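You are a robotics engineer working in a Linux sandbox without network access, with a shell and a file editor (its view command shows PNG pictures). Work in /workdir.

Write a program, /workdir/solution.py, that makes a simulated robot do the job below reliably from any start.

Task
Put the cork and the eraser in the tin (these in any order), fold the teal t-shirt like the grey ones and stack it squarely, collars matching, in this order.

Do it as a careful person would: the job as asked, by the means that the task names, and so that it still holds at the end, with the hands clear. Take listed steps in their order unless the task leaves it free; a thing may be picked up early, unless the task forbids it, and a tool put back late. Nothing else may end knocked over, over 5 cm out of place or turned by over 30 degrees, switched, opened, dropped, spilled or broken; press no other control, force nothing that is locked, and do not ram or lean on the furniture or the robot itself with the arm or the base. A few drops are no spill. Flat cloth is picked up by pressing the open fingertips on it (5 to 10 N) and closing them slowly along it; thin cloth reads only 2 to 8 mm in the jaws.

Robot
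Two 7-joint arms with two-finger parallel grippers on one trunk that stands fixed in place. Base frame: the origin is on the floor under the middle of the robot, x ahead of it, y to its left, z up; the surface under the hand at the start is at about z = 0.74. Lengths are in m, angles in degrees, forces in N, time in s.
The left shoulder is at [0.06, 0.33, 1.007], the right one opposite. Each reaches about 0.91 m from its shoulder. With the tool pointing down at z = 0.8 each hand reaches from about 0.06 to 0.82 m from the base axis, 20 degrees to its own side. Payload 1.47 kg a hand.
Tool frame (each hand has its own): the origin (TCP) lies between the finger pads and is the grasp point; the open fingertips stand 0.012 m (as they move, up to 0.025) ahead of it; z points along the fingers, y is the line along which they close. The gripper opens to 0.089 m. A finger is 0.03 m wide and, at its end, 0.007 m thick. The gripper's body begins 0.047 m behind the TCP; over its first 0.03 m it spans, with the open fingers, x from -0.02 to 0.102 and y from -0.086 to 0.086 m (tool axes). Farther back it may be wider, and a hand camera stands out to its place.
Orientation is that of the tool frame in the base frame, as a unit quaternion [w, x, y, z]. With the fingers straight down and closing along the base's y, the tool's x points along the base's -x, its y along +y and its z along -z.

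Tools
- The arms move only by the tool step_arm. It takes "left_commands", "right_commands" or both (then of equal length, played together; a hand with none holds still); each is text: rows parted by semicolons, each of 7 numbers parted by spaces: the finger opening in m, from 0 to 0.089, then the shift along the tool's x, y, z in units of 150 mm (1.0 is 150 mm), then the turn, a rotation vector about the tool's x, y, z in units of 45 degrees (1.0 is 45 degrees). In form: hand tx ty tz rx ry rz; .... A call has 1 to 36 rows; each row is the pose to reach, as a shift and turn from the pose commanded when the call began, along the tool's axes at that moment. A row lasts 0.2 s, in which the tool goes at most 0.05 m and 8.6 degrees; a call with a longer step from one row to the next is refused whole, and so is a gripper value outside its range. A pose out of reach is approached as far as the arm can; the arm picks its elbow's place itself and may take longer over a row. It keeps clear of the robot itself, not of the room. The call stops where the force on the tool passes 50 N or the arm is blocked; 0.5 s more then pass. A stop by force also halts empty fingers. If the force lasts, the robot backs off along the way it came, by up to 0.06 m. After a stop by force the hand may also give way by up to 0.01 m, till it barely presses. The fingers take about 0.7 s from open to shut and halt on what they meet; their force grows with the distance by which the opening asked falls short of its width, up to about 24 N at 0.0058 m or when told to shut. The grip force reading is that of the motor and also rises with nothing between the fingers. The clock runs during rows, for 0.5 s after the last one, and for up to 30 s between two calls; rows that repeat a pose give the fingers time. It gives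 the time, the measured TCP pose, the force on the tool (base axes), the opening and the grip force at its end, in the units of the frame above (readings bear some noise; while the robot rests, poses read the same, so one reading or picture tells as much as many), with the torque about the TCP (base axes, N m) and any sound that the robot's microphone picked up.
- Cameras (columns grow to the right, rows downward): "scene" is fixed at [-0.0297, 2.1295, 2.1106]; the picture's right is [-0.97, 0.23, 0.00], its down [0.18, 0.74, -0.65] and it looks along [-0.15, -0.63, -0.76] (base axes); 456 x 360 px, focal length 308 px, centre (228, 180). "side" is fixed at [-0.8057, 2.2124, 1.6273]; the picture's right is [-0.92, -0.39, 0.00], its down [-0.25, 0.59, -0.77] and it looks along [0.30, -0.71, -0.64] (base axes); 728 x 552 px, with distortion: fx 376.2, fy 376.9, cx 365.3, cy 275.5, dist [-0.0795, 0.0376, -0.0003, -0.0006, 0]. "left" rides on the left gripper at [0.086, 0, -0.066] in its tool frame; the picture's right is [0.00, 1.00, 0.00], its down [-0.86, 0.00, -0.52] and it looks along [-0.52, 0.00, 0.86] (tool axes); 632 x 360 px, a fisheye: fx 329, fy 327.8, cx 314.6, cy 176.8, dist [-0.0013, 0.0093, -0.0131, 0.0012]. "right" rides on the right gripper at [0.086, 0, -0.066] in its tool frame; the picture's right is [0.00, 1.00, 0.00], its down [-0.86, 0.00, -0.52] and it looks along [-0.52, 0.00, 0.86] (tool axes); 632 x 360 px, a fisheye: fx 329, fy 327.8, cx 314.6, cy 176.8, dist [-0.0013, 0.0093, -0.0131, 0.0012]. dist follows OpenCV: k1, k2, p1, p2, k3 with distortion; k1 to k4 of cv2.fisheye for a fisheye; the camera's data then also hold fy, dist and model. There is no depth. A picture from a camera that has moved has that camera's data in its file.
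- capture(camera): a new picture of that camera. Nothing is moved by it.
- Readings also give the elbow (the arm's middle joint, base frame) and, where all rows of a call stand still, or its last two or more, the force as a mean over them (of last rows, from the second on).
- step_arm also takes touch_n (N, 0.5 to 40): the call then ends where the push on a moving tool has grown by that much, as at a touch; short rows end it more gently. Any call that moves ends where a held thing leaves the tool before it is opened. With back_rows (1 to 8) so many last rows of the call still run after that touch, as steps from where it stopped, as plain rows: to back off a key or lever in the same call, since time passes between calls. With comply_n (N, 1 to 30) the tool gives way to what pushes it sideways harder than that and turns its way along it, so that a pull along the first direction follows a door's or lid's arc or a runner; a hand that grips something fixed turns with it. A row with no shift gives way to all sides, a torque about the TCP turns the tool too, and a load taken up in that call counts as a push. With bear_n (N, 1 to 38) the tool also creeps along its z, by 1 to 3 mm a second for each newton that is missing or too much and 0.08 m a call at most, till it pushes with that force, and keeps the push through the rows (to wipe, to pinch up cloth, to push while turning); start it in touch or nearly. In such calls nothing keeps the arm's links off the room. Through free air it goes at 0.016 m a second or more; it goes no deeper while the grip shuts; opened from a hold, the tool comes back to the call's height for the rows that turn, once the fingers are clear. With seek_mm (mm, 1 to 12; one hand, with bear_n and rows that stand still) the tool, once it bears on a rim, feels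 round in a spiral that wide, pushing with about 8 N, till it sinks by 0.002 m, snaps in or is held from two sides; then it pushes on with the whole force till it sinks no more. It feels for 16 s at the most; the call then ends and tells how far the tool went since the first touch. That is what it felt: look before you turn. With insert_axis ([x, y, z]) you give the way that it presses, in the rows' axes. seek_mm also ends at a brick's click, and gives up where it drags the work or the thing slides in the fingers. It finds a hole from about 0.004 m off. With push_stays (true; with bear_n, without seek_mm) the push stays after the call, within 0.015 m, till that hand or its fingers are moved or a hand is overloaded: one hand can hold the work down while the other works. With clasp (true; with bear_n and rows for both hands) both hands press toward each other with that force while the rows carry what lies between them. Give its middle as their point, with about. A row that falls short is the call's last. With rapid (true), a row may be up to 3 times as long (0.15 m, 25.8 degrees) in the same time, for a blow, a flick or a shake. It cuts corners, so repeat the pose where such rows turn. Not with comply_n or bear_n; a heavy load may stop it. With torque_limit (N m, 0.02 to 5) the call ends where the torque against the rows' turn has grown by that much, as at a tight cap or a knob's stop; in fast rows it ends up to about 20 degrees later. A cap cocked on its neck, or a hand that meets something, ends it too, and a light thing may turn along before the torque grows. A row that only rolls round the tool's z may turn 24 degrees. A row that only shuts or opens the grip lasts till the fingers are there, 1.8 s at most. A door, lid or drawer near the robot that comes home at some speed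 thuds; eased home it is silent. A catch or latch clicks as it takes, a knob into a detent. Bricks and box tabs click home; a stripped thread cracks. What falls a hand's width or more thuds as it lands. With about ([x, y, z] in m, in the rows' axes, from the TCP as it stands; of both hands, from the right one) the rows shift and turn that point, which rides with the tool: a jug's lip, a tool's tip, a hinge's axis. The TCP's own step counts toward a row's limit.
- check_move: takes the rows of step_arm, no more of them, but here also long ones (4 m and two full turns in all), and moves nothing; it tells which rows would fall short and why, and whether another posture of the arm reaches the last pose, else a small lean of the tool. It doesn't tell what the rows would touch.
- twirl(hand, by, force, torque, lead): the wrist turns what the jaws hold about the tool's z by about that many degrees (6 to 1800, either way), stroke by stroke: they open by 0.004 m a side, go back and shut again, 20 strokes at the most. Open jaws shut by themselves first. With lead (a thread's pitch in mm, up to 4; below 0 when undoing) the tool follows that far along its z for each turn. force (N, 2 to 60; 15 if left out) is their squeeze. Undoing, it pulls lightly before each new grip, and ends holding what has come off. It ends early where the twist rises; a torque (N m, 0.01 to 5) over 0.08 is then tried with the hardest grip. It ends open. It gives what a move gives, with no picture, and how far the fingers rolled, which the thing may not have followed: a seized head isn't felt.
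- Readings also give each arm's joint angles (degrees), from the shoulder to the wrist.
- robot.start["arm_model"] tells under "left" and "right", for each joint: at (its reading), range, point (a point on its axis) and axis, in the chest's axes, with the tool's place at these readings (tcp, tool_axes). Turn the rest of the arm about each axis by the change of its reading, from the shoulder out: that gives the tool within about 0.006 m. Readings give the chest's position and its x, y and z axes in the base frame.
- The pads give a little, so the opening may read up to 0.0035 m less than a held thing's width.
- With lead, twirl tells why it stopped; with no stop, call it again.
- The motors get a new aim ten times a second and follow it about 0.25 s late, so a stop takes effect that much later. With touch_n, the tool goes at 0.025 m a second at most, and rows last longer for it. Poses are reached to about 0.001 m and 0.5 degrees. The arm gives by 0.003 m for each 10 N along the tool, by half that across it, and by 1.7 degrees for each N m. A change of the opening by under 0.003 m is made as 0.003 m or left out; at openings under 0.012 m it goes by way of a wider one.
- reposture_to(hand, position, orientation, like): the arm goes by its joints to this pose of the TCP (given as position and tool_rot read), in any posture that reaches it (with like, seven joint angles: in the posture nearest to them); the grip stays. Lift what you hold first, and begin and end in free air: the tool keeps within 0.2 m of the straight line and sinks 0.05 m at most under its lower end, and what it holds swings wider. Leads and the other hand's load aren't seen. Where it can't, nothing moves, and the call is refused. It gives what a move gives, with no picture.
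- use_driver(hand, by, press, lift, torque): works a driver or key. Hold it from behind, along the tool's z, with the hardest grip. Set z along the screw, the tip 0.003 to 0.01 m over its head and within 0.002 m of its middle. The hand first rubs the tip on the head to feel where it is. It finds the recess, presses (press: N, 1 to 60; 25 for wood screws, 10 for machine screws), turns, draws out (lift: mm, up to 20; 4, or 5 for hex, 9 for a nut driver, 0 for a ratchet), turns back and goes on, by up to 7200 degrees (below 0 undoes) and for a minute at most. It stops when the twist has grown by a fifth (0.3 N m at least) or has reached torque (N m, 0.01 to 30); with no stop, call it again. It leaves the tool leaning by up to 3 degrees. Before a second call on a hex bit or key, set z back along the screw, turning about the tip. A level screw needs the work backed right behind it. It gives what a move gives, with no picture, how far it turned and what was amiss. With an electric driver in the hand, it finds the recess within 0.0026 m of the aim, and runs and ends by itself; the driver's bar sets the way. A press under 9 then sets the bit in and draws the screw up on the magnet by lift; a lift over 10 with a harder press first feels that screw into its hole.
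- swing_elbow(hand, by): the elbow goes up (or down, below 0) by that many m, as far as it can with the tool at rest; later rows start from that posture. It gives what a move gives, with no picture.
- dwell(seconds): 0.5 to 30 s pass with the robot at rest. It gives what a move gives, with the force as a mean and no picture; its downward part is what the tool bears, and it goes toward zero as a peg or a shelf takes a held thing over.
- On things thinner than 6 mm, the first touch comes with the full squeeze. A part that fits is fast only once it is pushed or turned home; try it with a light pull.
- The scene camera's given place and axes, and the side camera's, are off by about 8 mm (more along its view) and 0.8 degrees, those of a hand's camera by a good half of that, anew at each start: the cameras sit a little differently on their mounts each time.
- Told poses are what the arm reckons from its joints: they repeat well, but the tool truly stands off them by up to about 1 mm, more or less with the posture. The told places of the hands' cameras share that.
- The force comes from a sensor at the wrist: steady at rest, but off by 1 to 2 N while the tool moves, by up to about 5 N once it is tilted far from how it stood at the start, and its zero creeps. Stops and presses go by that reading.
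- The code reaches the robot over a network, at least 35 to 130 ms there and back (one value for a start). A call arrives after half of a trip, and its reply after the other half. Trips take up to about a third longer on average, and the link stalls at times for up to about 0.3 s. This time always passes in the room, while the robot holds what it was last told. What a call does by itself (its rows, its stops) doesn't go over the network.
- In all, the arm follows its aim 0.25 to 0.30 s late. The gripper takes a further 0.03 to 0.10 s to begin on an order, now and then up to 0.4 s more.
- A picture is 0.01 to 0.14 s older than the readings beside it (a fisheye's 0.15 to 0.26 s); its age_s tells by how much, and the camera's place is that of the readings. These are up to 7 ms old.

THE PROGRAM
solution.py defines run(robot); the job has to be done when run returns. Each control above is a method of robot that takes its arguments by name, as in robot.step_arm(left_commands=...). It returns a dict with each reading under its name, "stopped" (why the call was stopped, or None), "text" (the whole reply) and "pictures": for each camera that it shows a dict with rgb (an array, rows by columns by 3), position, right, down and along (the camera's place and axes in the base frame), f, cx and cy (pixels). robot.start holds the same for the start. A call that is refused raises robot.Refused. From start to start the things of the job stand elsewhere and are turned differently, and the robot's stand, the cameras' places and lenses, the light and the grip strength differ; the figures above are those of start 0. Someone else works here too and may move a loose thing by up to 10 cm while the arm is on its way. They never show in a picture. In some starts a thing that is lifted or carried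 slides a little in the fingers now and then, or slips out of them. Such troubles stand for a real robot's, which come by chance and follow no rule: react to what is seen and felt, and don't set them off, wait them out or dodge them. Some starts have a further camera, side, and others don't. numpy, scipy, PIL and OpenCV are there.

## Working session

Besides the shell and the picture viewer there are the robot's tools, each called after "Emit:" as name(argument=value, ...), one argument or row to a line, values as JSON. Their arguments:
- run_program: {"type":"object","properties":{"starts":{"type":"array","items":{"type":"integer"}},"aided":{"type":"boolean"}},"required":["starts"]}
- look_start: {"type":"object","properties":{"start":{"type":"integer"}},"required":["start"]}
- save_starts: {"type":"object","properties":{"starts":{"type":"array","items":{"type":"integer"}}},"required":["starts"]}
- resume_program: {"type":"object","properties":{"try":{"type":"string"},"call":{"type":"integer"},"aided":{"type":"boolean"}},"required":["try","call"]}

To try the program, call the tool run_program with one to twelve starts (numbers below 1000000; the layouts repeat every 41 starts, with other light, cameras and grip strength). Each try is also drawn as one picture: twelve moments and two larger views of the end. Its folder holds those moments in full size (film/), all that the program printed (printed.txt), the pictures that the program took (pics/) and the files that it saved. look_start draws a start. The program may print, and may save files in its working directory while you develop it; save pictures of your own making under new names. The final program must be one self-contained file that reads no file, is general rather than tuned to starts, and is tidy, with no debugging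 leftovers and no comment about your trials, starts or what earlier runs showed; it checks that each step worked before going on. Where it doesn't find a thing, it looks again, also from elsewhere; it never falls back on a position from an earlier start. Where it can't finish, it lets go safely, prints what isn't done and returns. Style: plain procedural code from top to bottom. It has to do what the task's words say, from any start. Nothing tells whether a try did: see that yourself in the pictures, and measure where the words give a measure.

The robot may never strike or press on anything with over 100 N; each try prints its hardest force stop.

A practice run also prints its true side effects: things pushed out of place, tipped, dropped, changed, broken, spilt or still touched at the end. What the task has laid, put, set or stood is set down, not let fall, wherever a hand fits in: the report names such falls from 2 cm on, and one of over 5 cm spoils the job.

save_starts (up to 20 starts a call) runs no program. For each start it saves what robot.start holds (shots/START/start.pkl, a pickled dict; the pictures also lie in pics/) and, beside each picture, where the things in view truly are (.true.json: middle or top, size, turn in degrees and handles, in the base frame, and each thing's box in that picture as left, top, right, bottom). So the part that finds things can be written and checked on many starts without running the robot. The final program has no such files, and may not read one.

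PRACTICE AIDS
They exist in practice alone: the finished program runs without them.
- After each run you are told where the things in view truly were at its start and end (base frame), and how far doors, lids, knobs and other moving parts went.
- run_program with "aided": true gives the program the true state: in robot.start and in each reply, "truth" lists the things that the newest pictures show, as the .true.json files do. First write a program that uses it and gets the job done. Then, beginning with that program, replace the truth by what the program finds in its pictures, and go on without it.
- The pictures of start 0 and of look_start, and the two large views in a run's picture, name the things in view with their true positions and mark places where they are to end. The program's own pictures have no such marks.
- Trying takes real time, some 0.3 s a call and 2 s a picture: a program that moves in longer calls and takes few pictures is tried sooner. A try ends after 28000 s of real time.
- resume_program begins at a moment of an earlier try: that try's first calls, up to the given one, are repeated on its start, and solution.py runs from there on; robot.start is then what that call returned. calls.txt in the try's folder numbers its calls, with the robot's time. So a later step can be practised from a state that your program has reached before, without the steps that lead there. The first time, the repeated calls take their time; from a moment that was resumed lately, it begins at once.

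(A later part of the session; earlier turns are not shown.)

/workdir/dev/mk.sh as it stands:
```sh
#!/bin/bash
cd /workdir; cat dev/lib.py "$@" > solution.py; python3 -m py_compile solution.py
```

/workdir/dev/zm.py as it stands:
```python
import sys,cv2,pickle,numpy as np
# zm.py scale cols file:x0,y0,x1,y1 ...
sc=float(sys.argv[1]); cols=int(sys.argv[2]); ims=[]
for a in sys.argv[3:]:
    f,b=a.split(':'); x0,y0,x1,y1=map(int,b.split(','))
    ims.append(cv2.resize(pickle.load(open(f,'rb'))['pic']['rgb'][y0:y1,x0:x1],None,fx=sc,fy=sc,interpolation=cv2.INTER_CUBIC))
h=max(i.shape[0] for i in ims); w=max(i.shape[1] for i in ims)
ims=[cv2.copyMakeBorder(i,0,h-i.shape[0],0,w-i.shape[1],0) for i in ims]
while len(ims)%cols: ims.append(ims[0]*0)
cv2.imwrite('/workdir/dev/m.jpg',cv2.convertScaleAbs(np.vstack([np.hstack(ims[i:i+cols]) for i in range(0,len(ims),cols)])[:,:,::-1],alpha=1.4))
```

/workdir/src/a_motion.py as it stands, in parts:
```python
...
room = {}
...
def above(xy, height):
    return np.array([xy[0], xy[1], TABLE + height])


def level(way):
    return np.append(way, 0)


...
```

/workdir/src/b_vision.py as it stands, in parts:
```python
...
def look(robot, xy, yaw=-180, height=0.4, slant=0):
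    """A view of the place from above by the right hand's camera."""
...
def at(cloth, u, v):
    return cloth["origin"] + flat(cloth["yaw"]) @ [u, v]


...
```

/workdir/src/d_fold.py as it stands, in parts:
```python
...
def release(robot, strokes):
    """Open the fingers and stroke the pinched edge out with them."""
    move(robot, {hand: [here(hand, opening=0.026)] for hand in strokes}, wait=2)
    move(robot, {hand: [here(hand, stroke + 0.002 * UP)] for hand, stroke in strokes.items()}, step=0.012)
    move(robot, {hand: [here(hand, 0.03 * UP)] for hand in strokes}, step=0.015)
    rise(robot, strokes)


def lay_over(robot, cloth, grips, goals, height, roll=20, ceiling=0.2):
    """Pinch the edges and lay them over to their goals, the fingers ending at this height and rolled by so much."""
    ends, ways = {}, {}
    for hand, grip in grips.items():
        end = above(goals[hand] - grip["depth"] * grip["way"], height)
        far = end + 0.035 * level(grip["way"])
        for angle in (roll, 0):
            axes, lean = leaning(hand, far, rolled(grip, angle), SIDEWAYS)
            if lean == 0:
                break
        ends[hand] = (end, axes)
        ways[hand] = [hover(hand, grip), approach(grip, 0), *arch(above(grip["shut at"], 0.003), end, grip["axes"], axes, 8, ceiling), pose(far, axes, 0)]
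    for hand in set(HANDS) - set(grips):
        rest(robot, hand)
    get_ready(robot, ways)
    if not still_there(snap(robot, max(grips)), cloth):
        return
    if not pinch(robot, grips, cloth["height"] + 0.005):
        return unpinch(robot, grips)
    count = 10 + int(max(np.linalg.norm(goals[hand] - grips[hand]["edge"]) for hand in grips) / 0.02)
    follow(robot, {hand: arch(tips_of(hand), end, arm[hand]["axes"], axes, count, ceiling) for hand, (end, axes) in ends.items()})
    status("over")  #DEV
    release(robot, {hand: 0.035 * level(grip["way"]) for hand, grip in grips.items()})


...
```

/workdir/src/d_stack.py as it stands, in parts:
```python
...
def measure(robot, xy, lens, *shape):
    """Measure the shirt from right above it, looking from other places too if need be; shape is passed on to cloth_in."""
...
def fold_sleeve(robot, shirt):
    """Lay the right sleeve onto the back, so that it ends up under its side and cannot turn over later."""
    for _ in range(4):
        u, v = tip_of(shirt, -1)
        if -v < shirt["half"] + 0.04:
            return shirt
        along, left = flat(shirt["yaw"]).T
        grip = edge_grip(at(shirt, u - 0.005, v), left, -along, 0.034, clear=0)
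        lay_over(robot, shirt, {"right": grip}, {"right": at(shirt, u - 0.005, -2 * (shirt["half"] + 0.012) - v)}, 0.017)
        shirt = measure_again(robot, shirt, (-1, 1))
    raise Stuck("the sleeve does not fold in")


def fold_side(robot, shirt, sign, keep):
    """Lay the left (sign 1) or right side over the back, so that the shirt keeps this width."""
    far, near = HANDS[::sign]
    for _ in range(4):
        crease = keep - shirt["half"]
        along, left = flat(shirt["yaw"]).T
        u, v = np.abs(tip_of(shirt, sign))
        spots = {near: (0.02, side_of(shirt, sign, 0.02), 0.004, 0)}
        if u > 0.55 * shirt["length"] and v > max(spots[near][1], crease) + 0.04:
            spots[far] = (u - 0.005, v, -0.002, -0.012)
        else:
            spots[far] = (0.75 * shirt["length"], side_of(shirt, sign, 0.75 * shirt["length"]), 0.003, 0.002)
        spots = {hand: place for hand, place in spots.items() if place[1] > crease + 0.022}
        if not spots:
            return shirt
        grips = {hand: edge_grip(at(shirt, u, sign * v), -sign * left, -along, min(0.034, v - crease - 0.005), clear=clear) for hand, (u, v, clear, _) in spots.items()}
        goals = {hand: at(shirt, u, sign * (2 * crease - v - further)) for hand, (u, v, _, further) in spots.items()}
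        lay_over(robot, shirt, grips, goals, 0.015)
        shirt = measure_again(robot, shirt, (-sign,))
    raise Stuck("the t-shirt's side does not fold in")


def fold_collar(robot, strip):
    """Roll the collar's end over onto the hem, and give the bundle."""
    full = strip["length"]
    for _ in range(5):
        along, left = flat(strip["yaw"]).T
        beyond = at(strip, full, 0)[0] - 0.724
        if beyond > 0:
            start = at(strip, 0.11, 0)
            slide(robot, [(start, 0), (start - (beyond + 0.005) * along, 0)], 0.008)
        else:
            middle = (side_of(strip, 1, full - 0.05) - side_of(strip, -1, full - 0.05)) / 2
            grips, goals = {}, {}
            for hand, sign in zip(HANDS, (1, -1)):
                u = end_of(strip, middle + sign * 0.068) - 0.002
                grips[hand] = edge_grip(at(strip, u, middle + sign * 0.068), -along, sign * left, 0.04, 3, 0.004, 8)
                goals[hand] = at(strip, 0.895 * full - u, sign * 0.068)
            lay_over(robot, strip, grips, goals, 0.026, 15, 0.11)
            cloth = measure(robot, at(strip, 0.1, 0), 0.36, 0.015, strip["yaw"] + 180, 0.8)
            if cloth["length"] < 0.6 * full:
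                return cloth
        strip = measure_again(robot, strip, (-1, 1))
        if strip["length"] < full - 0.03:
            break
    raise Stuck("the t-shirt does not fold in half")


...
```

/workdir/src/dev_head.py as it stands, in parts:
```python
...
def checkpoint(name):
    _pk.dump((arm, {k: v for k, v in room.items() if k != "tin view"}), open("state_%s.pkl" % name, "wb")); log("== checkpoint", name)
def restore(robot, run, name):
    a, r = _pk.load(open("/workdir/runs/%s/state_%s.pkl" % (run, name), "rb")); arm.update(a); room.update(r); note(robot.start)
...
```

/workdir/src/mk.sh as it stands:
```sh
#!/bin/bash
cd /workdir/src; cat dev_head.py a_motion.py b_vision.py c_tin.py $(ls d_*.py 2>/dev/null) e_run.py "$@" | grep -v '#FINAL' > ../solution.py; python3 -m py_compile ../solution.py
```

View /workdir/dev/m.jpg

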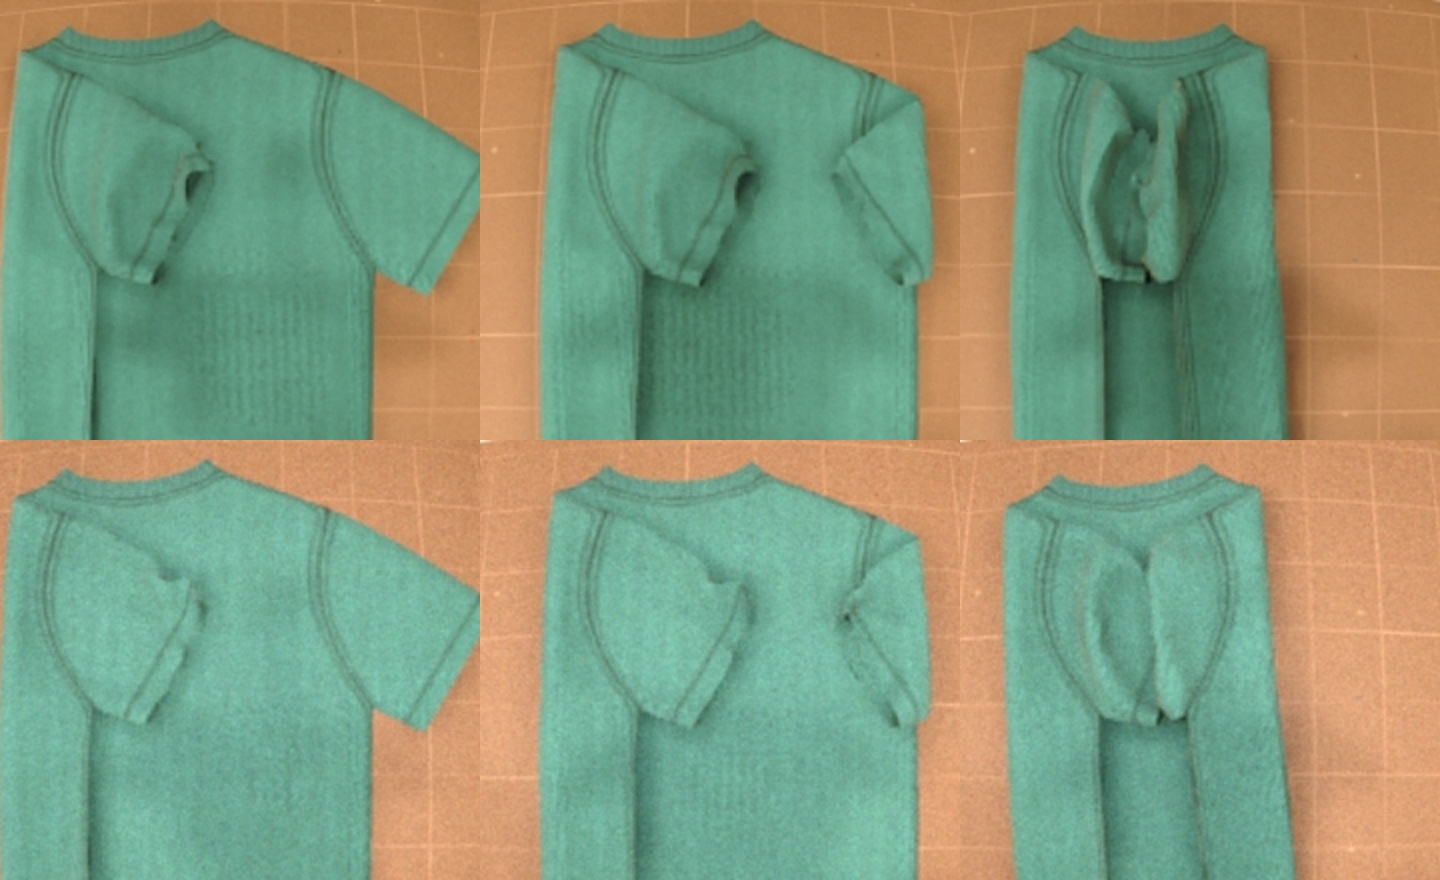

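```bash
cd /workdir; cut -c1-110 runs/032_start7/calls.txt | awk 'NR>=62 && NR<=100'; cat src/x4.py; cat src/xc.py
```

```text
62 108.2 s step_arm
63 108.2 s capture
64 109.7 s reposture_to
65 109.8 s capture
66 114.5 s reposture_to
67 114.6 s capture
68 115.8 s step_arm
69 117.0 s step_arm
70 118.9 s step_arm
71 121.5 s step_arm
72 125.5 s step_arm
73 126.9 s step_arm
74 128.1 s step_arm
75 129.3 s step_arm
76 130.4 s step_arm
77 134.9 s reposture_to
78 136.1 s step_arm
79 136.1 s capture
80 141.0 s reposture_to
81 143.9 s reposture_to
82 144.0 s capture
83 146.6 s step_arm
84 148.1 s step_arm
85 149.9 s step_arm
86 152.5 s step_arm
87 156.7 s step_arm
88 158.1 s step_arm
89 159.3 s step_arm
90 160.7 s step_arm
91 161.7 s step_arm
92 163.7 s reposture_to
93 168.1 s reposture_to
94 169.6 s step_arm
95 169.6 s capture
96 174.0 s reposture_to
97 175.2 s step_arm
98 176.5 s step_arm
99 178.3 s step_arm
100 180.5 s step_arm
def show_stack(robot):
    pile = room["pile"]
    view = look(robot, pile["middle"], -270, 0.36, 8)
    b = cloth_in([view], 0.054, pile["yaw"], 0.8); describe("stacked", b)
    log("offset", (middle_of(b) - pile["middle"]) @ flat(pile["yaw"]), b["yaw"] - pile["yaw"])
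    look(robot, pile["middle"], -270, 0.2, 45)

def run(robot):
    restore(robot, "025_start0", "tin"); room["hem"] = room["shirt"]["origin"][0]
    strip = room["strip"] = fold_sides(robot); checkpoint("strip")
    bundle = room["bundle"] = fold_collar(robot, strip); checkpoint("bundle")
    bundle = room["bundle"] = stage(robot, bundle); checkpoint("staged")
    draw_on(robot, bundle); checkpoint("drawn")
    show_stack(robot)
def describe(tag, c):
    log(tag, c["origin"], "yaw %.1f len %.4f half %.4f" % (c["yaw"], c["length"], c["half"]))
    us = np.arange(0.02, c["length"] - 0.02, 0.04)
    log("   left ", np.round([side_of(c, 1, u, 0.01) * 1000 for u in us])); log("   right", np.round([side_of(c, -1, u, 0.01) * 1000 for u in us]))
    log("   end  ", np.round([end_of(c, v, 0.005) * 1000 for v in np.arange(-0.08, 0.081, 0.02)]))


def in_frame(shirt, view, height):
    return dict(shirt, rim=(cloth_outline([view], height) - shirt["origin"]) @ flat(shirt["yaw"]))

def fold_collar(robot, strip, crease, ceiling, v=0.068, g=0.038, height=0.026, roll=15, splay=5):
    along, left = flat(strip["yaw"]).T
    grips, spans = {}, {}
    for hand, sign in zip(HANDS, (1, -1) if along[0] > 0 else (-1, 1)):
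        u = end_of(strip, sign * v)
        grips[hand] = edge_grip(at(strip, u, sign * v), -along, sign * left, g, dip=3, clear=0.003, pitch=-splay)
        spans[hand] = 2 * (u - crease)
        log(hand, "shoulder at %.4f" % u)
    return lay_over(robot, grips, spans, 0.01, height, roll, ceiling)

def show_bundle(robot, xy, yaw):
    view = look(robot, xy, -180, 0.28)
    b = cloth_box(cloth_outline([view], 0.012), yaw); describe("bundle", b)
    look(robot, xy, -90, 0.2, 40)
    return b
```

```bash
cd /workdir/src; python3 - <<'E'
import re
s=open('d_fold.py').read()
s=s.replace('''def lay_over(robot, cloth, grips, goals, height, roll=20, ceiling=0.2):
    """Pinch the edges and lay them over to their goals, the fingers ending at this height and rolled by so much."""
    ends, ways = {}, {}
    for hand, grip in grips.items():
        end = above(goals[hand] - grip["depth"] * grip["way"], height)
        far = end + 0.035 * level(grip["way"])
''','''def lay_over(robot, cloth, grips, goals, roll=20, ceiling=0.2, stroke=0.035):
    """Pinch the edges and lay them over to their goals, the fingers ending rolled by so much."""
    ends, ways = {}, {}
    for hand, grip in grips.items():
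        end = goals[hand] - grip["depth"] * level(grip["way"])
        far = end + stroke * level(grip["way"])
''')
s=s.replace('np.linalg.norm(goals[hand] - grips[hand]["edge"])','np.linalg.norm(goals[hand][:2] - grips[hand]["edge"])')
s=s.replace('release(robot, {hand: 0.035 * level(grip["way"])','release(robot, {hand: stroke * level(grip["way"])')
open('d_fold.py','w').write(s)
s=open('d_stack.py').read()
s=s.replace('''{"right": at(shirt, u - 0.005, -2 * (shirt["half"] + 0.012) - v)}, 0.017)''','''{"right": above(at(shirt, u - 0.005, -2 * (shirt["half"] + 0.012) - v), 0.017)})''')
s=s.replace('''        goals = {hand: at(shirt, u, sign * (2 * crease - v - further)) for hand, (u, v, _, further) in spots.items()}
        lay_over(robot, shirt, grips, goals, 0.015)
''','''        goals = {hand: above(at(shirt, u, sign * (2 * crease - v - further)), P["h"] if hand == far and sign < 0 else 0.015) for hand, (u, v, _, further) in spots.items()}
        lay_over(robot, shirt, grips, goals, P["roll"], 0.2, P["stroke"])
''')
s=s.replace('''goals[hand] = at(strip, 0.895 * full - u, sign * 0.068)
            lay_over(robot, strip, grips, goals, 0.026, 15, 0.11)''','''goals[hand] = above(at(strip, 0.895 * full - u, sign * 0.068), 0.026)
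            lay_over(robot, strip, grips, goals, 15, 0.11)''')
open('d_stack.py','w').write(s)
E
cat >> dev_head.py <<'E'
P = dict(h=0.03, roll=20, stroke=0.035)
E
cat > x5.py <<'E'
def run(robot):
    restore(robot, "032_start7", "tin"); room["hem"] = room["shirt"]["origin"][0]
    shirt = measure(robot, np.array([0.559, -0.017]), 0.44, 0.004, 0, 0.5, (-1, 1))
    shirt = fold_side(robot, shirt, -1, room["pile"]["size"][1] + 0.002)
    room["strip"] = shirt; checkpoint("strip")
    look(robot, at(shirt, 0.33, 0), -180, 0.14, 45)
E
cd ..; ./src/mk.sh x5.py; ls mk.sh src/mk.sh
```

```text
src/mk.shls: cannot access 'mk.sh': No such file or directory
```

Emit:
resume_program(
  try="032_start7",
  call=79,
  aided=true,
)

```text
start 7: the program ran to its end; ended at 174 s after 20 calls; force stops 0; side effects: none; picture: runs/033_start7/film.png
truly, at the start (base frame, m): cork middle [0.388, -0.223, 0.757], turned -51.0 degrees; tin top [0.759, -0.398, 0.744], turned -112.0 degrees; eraser middle [0.423, 0.314, 0.748], turned 24.0 degrees; teal t-shirt middle [0.571, 0.02, 0.742], its own corners (two of the hem, then the upper outer ends) [[0.34, -0.146, 0.742], [0.339, 0.187, 0.742], [0.686, 0.273, 0.743], [0.686, -0.232, 0.743]], the middle of its top edge [0.774, 0.02, 0.742], 100% lying open; palette middle [0.443, 0.383, 0.749], turned -90.0 degrees; thimble cup middle [0.37, 0.381, 0.753], turned -90.0 degrees; folded grey t-shirt middle [0.5, -0.417, 0.771], turned -89.0 degrees; folded grey t-shirt middle [0.51, -0.413, 0.75], turned -91.0 degrees; wooden painting handle middle [0.448, 0.453, 0.768], turned -90.0 degrees; model cradle middle [0.536, 0.41, 0.747], turned -90.0 degrees; thimble cup middle [0.37, 0.443, 0.753], turned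 -90.0 degrees; coal store middle [0.632, 0.44, 0.774], turned -90.0 degrees
truly, at the end (base frame, m): cork middle [0.748, -0.424, 0.761], turned -77.0 degrees; tin top [0.76, -0.398, 0.744], turned -113.0 degrees; eraser middle [0.772, -0.359, 0.752], turned -3.0 degrees; teal t-shirt middle [0.566, 0.017, 0.748], its own corners (two of the hem, then the upper outer ends) [[0.336, -0.006, 0.758], [0.338, 0.042, 0.758], [0.668, -0.024, 0.749], [0.674, -0.018, 0.749]], the middle of its top edge [0.768, 0.019, 0.742], 53% lying open; thimble cup middle [0.37, 0.443, 0.753], turned -90.0 degrees; thimble cup middle [0.37, 0.381, 0.753], turned -90.0 degrees; wooden painting handle middle [0.448, 0.453, 0.768], turned -90.0 degrees; palette middle [0.443, 0.383, 0.749], turned -90.0 degrees; drip tray middle [0.365, 0.579, 0.746], turned -90.0 degrees; purple brush middle [0.424, 0.566, 0.756], turned 1.0 degrees; model cradle middle [0.536, 0.41, 0.747], turned -90.0 degrees; coal store middle [0.632, 0.44, 0.774], turned -90.0 degrees; folded grey t-shirt middle [0.51, -0.413, 0.75], turned -91.0 degrees; folded grey t-shirt middle [0.5, -0.417, 0.771], turned -89.0 degrees
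```

```bash
cd /workdir; grep -v "plan\|picture" runs/033_start7/log.txt | cut -c1-220; python3 dev/zm.py 2 2 runs/033_start7/v03.pkl:170,0,460,340 runs/033_start7/v04.pkl:100,0,540,340
```

```text
 137.1    truth {'centre': [0.568, -0.008, 0.745], 'top_z': 0.762, 'corners': [[0.338, 0.106, 0.753], [0.337, -0.146, 0.742], [0.724, -0.151, 0.752], [0.763, 0.106, 0.752]]}
 137.1 cloth [ 0.3366 -0.0169] yaw 0.4 len 0.4456 half 0.1278
 137.1    left  [128. 128. 128. 128. 128. 128. 128. 127. 126. 125. 125.] right [128. 128. 128. 128. 127. 127. 139. 140. 138. 138.  85.]
 137.1    end   [415. 424. 432. 446. 438. 432. 431. 434. 443.]
 145.0    truth {'centre': [0.568, -0.008, 0.745], 'top_z': 0.762, 'corners': [[0.338, 0.106, 0.753], [0.337, -0.146, 0.742], [0.724, -0.151, 0.752], [0.763, 0.106, 0.752]]}
 145.0    truth grey [0.5, -0.417, 0.771] -89.0
 145.0 still there? 243 [0.0012 0.0019 0.0022]
 150.3 pressed | l tip=[ 0.3575 -0.1318  0.0007] F=[-1.   0.9  6.4] w=0.0341 | r tip=[ 0.6729 -0.1371  0.0025] F=[-1.1 -0.5  5.4] w=0.0341
 153.0 pinched | l tip=[ 0.3579 -0.116   0.0011] F=[-0.3 -1.4  5.1] w=0.0044 | r tip=[ 0.674  -0.1218  0.0033] F=[-0.8 -2.1  6.1] w=0.0044
 157.2 over | l tip=[ 0.3558 -0.0225  0.0113] F=[ 1.4 -0.5  1.1] w=0.0039 | r tip=[ 0.669  -0.0104  0.0257] F=[-0.2 -0.3 -0.1] w=0.0044
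 170.1    truth {'centre': [0.566, 0.017, 0.748], 'top_z': 0.773, 'corners': [[0.335, 0.104, 0.753], [0.336, -0.068, 0.753], [0.76, -0.068, 0.75], [0.761, 0.107, 0.752]]}
 170.1 cloth [0.3337 0.0173] yaw 0.6 len 0.4463 half 0.0901
 170.1    left  [90. 90. 90. 90. 90. 90. 91. 89. 89. 88. 88.] right [87. 89. 90. 90. 90. 91. 90. 89. 90. 90. 90.]
 170.1    end   [431. 446. 440. 434. 433. 436. 443. 443. 433.]
 170.1 == checkpoint strip
 173.6    truth {'centre': [0.566, 0.017, 0.748], 'top_z': 0.773, 'corners': [[0.335, 0.104, 0.753], [0.336, -0.068, 0.753], [0.76, -0.068, 0.75], [0.761, 0.107, 0.752]]}
 173.6    truth grey [0.5, -0.417, 0.771] -89.0
```

View /workdir/dev/m.jpg

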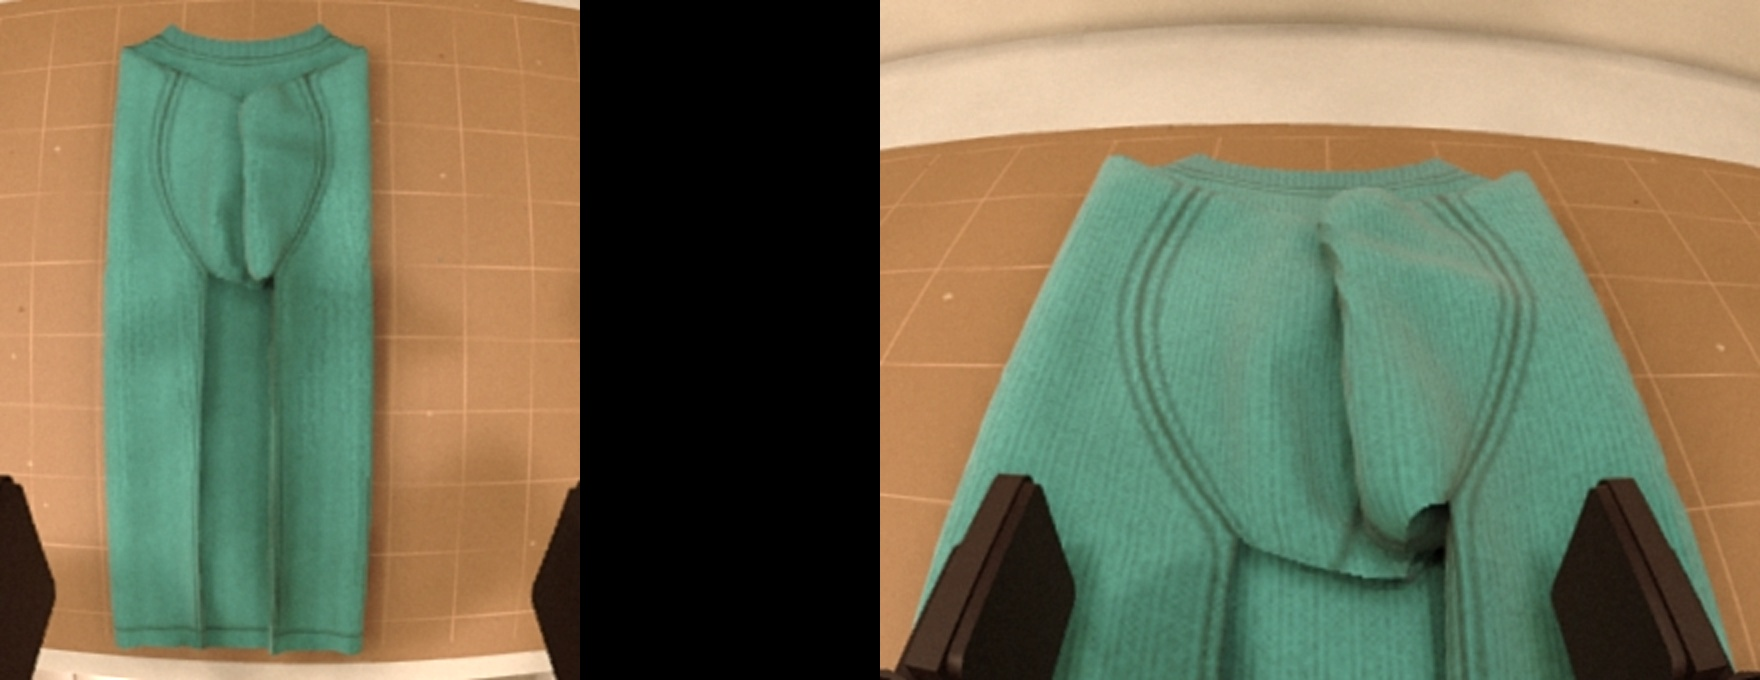

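```bash
cd /workdir; sed -n 114,175p runs/032_start19/log.txt | grep -v "truth grey" | cut -c1-260; ls runs/032_start19 runs/032_start19/film; grep -n " 19[0-9]\.\| 20[0-9]\.\| 21[0-9]\." runs/032_start19/calls.txt
```

```text
 175.6 == checkpoint strip
 175.6 plan ['left', 'right'] 0.53 gap 0.094 wall 0.112 faults 0.00 0.53
 183.8 picture v21
 183.8    truth {'centre': [0.466, -0.023, 0.747], 'top_z': 0.767, 'corners': [[0.236, 0.054, 0.753], [0.241, -0.126, 0.754], [0.662, -0.1, 0.743], [0.654, 0.082, 0.747]]}
 183.8 still there? 235 [0.002  0.0023 0.0025]
 189.1 pressed | l tip=[0.6539 0.0579 0.0035] F=[-1.6  0.7  6.6] w=0.0385 | r tip=[ 0.6625 -0.075   0.0043] F=[-0.3 -0.9  5.6] w=0.0400
 191.7 pinched | l tip=[0.6362 0.0564 0.004 ] F=[ 1.1 -0.1  6.5] w=0.0059 | r tip=[ 0.6444 -0.0756  0.0052] F=[1.1 0.5 5.9] w=0.0022
 199.9 over | l tip=[0.2222 0.0306 0.0216] F=[ 0.3 -0.8  0.4] w=0.0059 | r tip=[ 0.232  -0.1075  0.025 ] F=[ 0.3  0.1 -1.1] w=0.0019
 203.1 !! right hand out of reach, approached as far as the arm can: row 3 (row 3: joint 4, 7 at its end (1 is at the shoulder); short by 0.008 m and 0.0 degrees)
 206.2 !! the right forearm leant on something, up to 31 N
 206.2 play ended: short 0.0343 stopped in row 2 (right hand): the arm was blocked (forearm on something outside); the commanded pose is now the measured one
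 215.0 !! the right forearm leant on something, up to 18 N
 215.0 play ended: short 0.0142 stopped in row 1 (right hand): the arm was blocked (forearm on something outside); the commanded pose is now the measured one
 215.0 plan ['right'] 0.00 gap 0.277 wall 0.101 faults 0.00 0.00
 218.9 picture v22
 218.9    truth {'centre': [0.319, -0.034, 0.752], 'top_z': 0.778, 'corners': [[0.208, 0.052, 0.765], [0.222, -0.132, 0.751], [0.418, -0.117, 0.766], [0.407, 0.071, 0.75]]}
 218.9 cloth [ 0.4159 -0.0269] yaw 184.0 len 0.2160 half 0.0959
 218.9    left  [99. 98. 96. 96. 93.] right [101.  97.  96.  95.  97.]
 218.9    end   [207. 208. 216. 216. 216. 207. 215. 212. 203.]
 218.9 == checkpoint bundle
 218.9 plan ['right'] 0.00 gap 0.503 wall 0.123 faults 0.00 0.00
 220.9 picture v23
 220.9    truth {'centre': [0.319, -0.034, 0.752], 'top_z': 0.778, 'corners': [[0.208, 0.052, 0.765], [0.222, -0.132, 0.751], [0.418, -0.117, 0.766], [0.407, 0.071, 0.75]]}
 220.9 plan ['right'] 0.00 gap 0.503 wall 0.142 faults 0.00 0.00
 222.3 picture v24
 222.3    truth {'centre': [0.319, -0.034, 0.752], 'top_z': 0.778, 'corners': [[0.208, 0.052, 0.765], [0.222, -0.132, 0.751], [0.418, -0.117, 0.766], [0.407, 0.071, 0.75]]}
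 222.3 pile {'middle': array([ 0.3995, -0.4686]), 'yaw': 9.423270195729572, 'height': 0.031306504305155664, 'size': array([0.2196, 0.18  ]), 'score': 0.7788564388034678}
 222.3 plan ['right'] 0.00 gap 0.298 wall 0.166 faults 0.00 0.00
 232.9 pressed | l tip=[0.2998 0.4194 0.2848] F=[-0.1 -0.3 -0.1] w=0.0259 | r tip=[ 0.3081 -0.0338  0.0121] F=[-0.3 -0.3  3.4] w=0.0807
 244.1 slid | l tip=[0.2998 0.4194 0.2848] F=[-0.2 -0.3  0. ] w=0.0259 | r tip=[ 0.3864 -0.1387  0.0108] F=[0.7 1.4 4.5] w=0.0799
 246.7 plan ['right'] 0.00 gap 0.383 wall 0.086 faults 0.00 0.00
 252.2 picture v25
 252.2    truth {'centre': [0.374, -0.134, 0.752], 'top_z': 0.777, 'corners': [[0.251, -0.19, 0.75], [0.441, -0.259, 0.763], [0.503, -0.086, 0.751], [0.315, -0.019, 0.766]]}
 252.2 cloth [ 0.2818 -0.101 ] yaw -20.9 len 0.2206 half 0.0958
 252.2    left  [97. 96. 96. 96. 93.] right [99. 97. 96. 96. 95.]
 252.2    end   [210. 216. 216. 208. 204. 205. 211. 214. 201.]
 252.2 == checkpoint staged
 252.2 haul 0 0.008
 252.2 plan ['left', 'right'] 0.12 gap 0.031 wall 0.084 faults 0.00 0.00
 258.3 picture v26
 258.3    truth {'centre': [0.374, -0.134, 0.752], 'top_z': 0.777, 'corners': [[0.251, -0.19, 0.75], [0.441, -0.259, 0.763], [0.503, -0.086, 0.751], [0.315, -0.019, 0.766]]}
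 258.3 still there? 358 [0.0017 0.0035 0.0042]
 263.8 pressed | l tip=[ 0.2878 -0.1848  0.0072] F=[-1.9  0.7  5.7] w=0.0548 | r tip=[ 0.4179 -0.2292  0.0043] F=[-1.8 -0.8  5.5] w=0.0540
 266.5 pinched | l tip=[ 0.2992 -0.1619  0.0102] F=[ 0.6 -2.6  7.1] w=0.0078 | r tip=[ 0.4276 -0.2049  0.0071] F=[-1.  -1.2  5.6] w=0.0070
 268.8 hauled | l tip=[ 0.2766 -0.2024  0.0954] F=[ 1.9 -0.6  0. ] w=0.0070 | r tip=[ 0.4073 -0.2518  0.097 ] F=[-1.8  0.9 -0.7] w=0.0067
 274.1 hauled | l tip=[ 0.3281 -0.5161  0.0644] F=[2.6 1.1 0.7] w=0.0070 | r tip=[ 0.4688 -0.5012  0.0609] F=[-4.2  0.1  1.2] w=0.0067
 281.1 == checkpoint drawn
 285.7 plan ['right'] 0.00 gap 0.437 wall 0.166 faults 0.00 0.00
 289.6 picture v27
 289.6    truth {'centre': [0.381, -0.46, 0.791], 'top_z': 0.816, 'corners': [[0.271, -0.393, 0.799], [0.306, -0.572, 0.799], [0.501, -0.541, 0.803], [0.463, -0.354, 0.765]]}
 289.6 stacked [ 0.2848 -0.4821] yaw 9.8 len 0.2256 half 0.0945
 289.6    left  [96. 95. 94. 95. 95.] right [97. 96. 93. 95. 98.]
 289.6    end   [212. 221. 222. 213. 208. 207. 210. 217. 200.]
 289.6 OFF [-0.0026  0.0061] 0.3414396415671881
 289.6 plan ['right'] 0.00 gap 0.359 wall 0.211 faults 0.00 0.00
 292.1 picture v28
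 292.1    truth {'centre': [0.381, -0.46, 0.791], 'top_z': 0.816, 'corners': [[0.271, -0.393, 0.799], [0.306, -0.572, 0.799], [0.501, -0.541, 0.803], [0.463, -0.354, 0.765]]}
runs/032_start19:
calls.txt
film
film.png
log.txt
pics
printed.txt
solution.py
state_bundle.pkl
state_drawn.pkl
state_staged.pkl
state_strip.pkl
state_survey.pkl
state_tin.pkl
v01.pkl
v02.pkl
v03.pkl
v04.pkl
v05.pkl
v06.pkl
v07.pkl
v08.pkl
v09.pkl
v10.pkl
v11.pkl
v12.pkl
v13.pkl
v14.pkl
v15.pkl
v16.pkl
v17.pkl
v18.pkl
v19.pkl
v20.pkl
v21.pkl
v22.pkl
v23.pkl
v24.pkl
v25.pkl
v26.pkl
v27.pkl
v28.pkl

runs/032_start19/film:
00_0s.png
01_17s.png
02_35s.png
03_51s.png
04_69s.png
05_88s.png
06_120s.png
07_142s.png
08_174s.png
09_213s.png
10_255s.png
11_299s.png
102:102 191.7 s step_arm
103:103 199.9 s step_arm
104:104 201.4 s step_arm
105:105 203.1 s step_arm
106:106 204.3 s step_arm
107:107 206.2 s step_arm
108:108 207.1 s step_arm
109:109 213.1 s reposture_to
110:110 215.0 s step_arm
111:111 217.7 s reposture_to
112:112 218.9 s step_arm
113:113 219.0 s capture
```

View /workdir/runs/032_start19/film/09_213s.png

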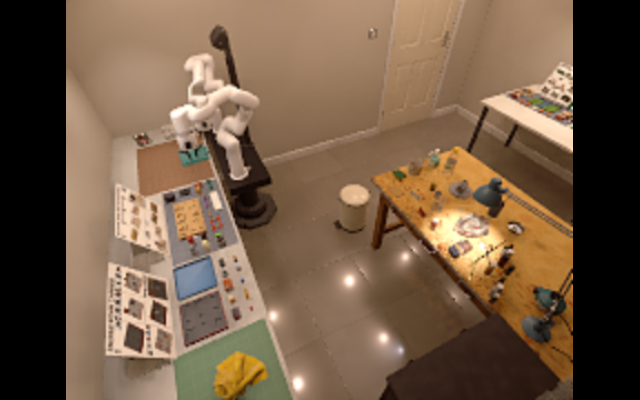

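```bash
cd /workdir; python3 - <<'E'
import cv2,numpy as np
a=cv2.imread('shots/0/pics/000_scene.png'); b=cv2.imread('shots/0/pics/000_side.png'); print(a.shape,b.shape)
A=cv2.resize(a[0:200,100:300],None,fx=4,fy=4,interpolation=cv2.INTER_CUBIC); B=cv2.resize(b[40:240,240:440],None,fx=4,fy=4,interpolation=cv2.INTER_CUBIC)
cv2.imwrite('dev/m.jpg',cv2.convertScaleAbs(np.hstack([A,B]),alpha=1.8))
E
```

```text
(360, 456, 3) (552, 728, 3)
```

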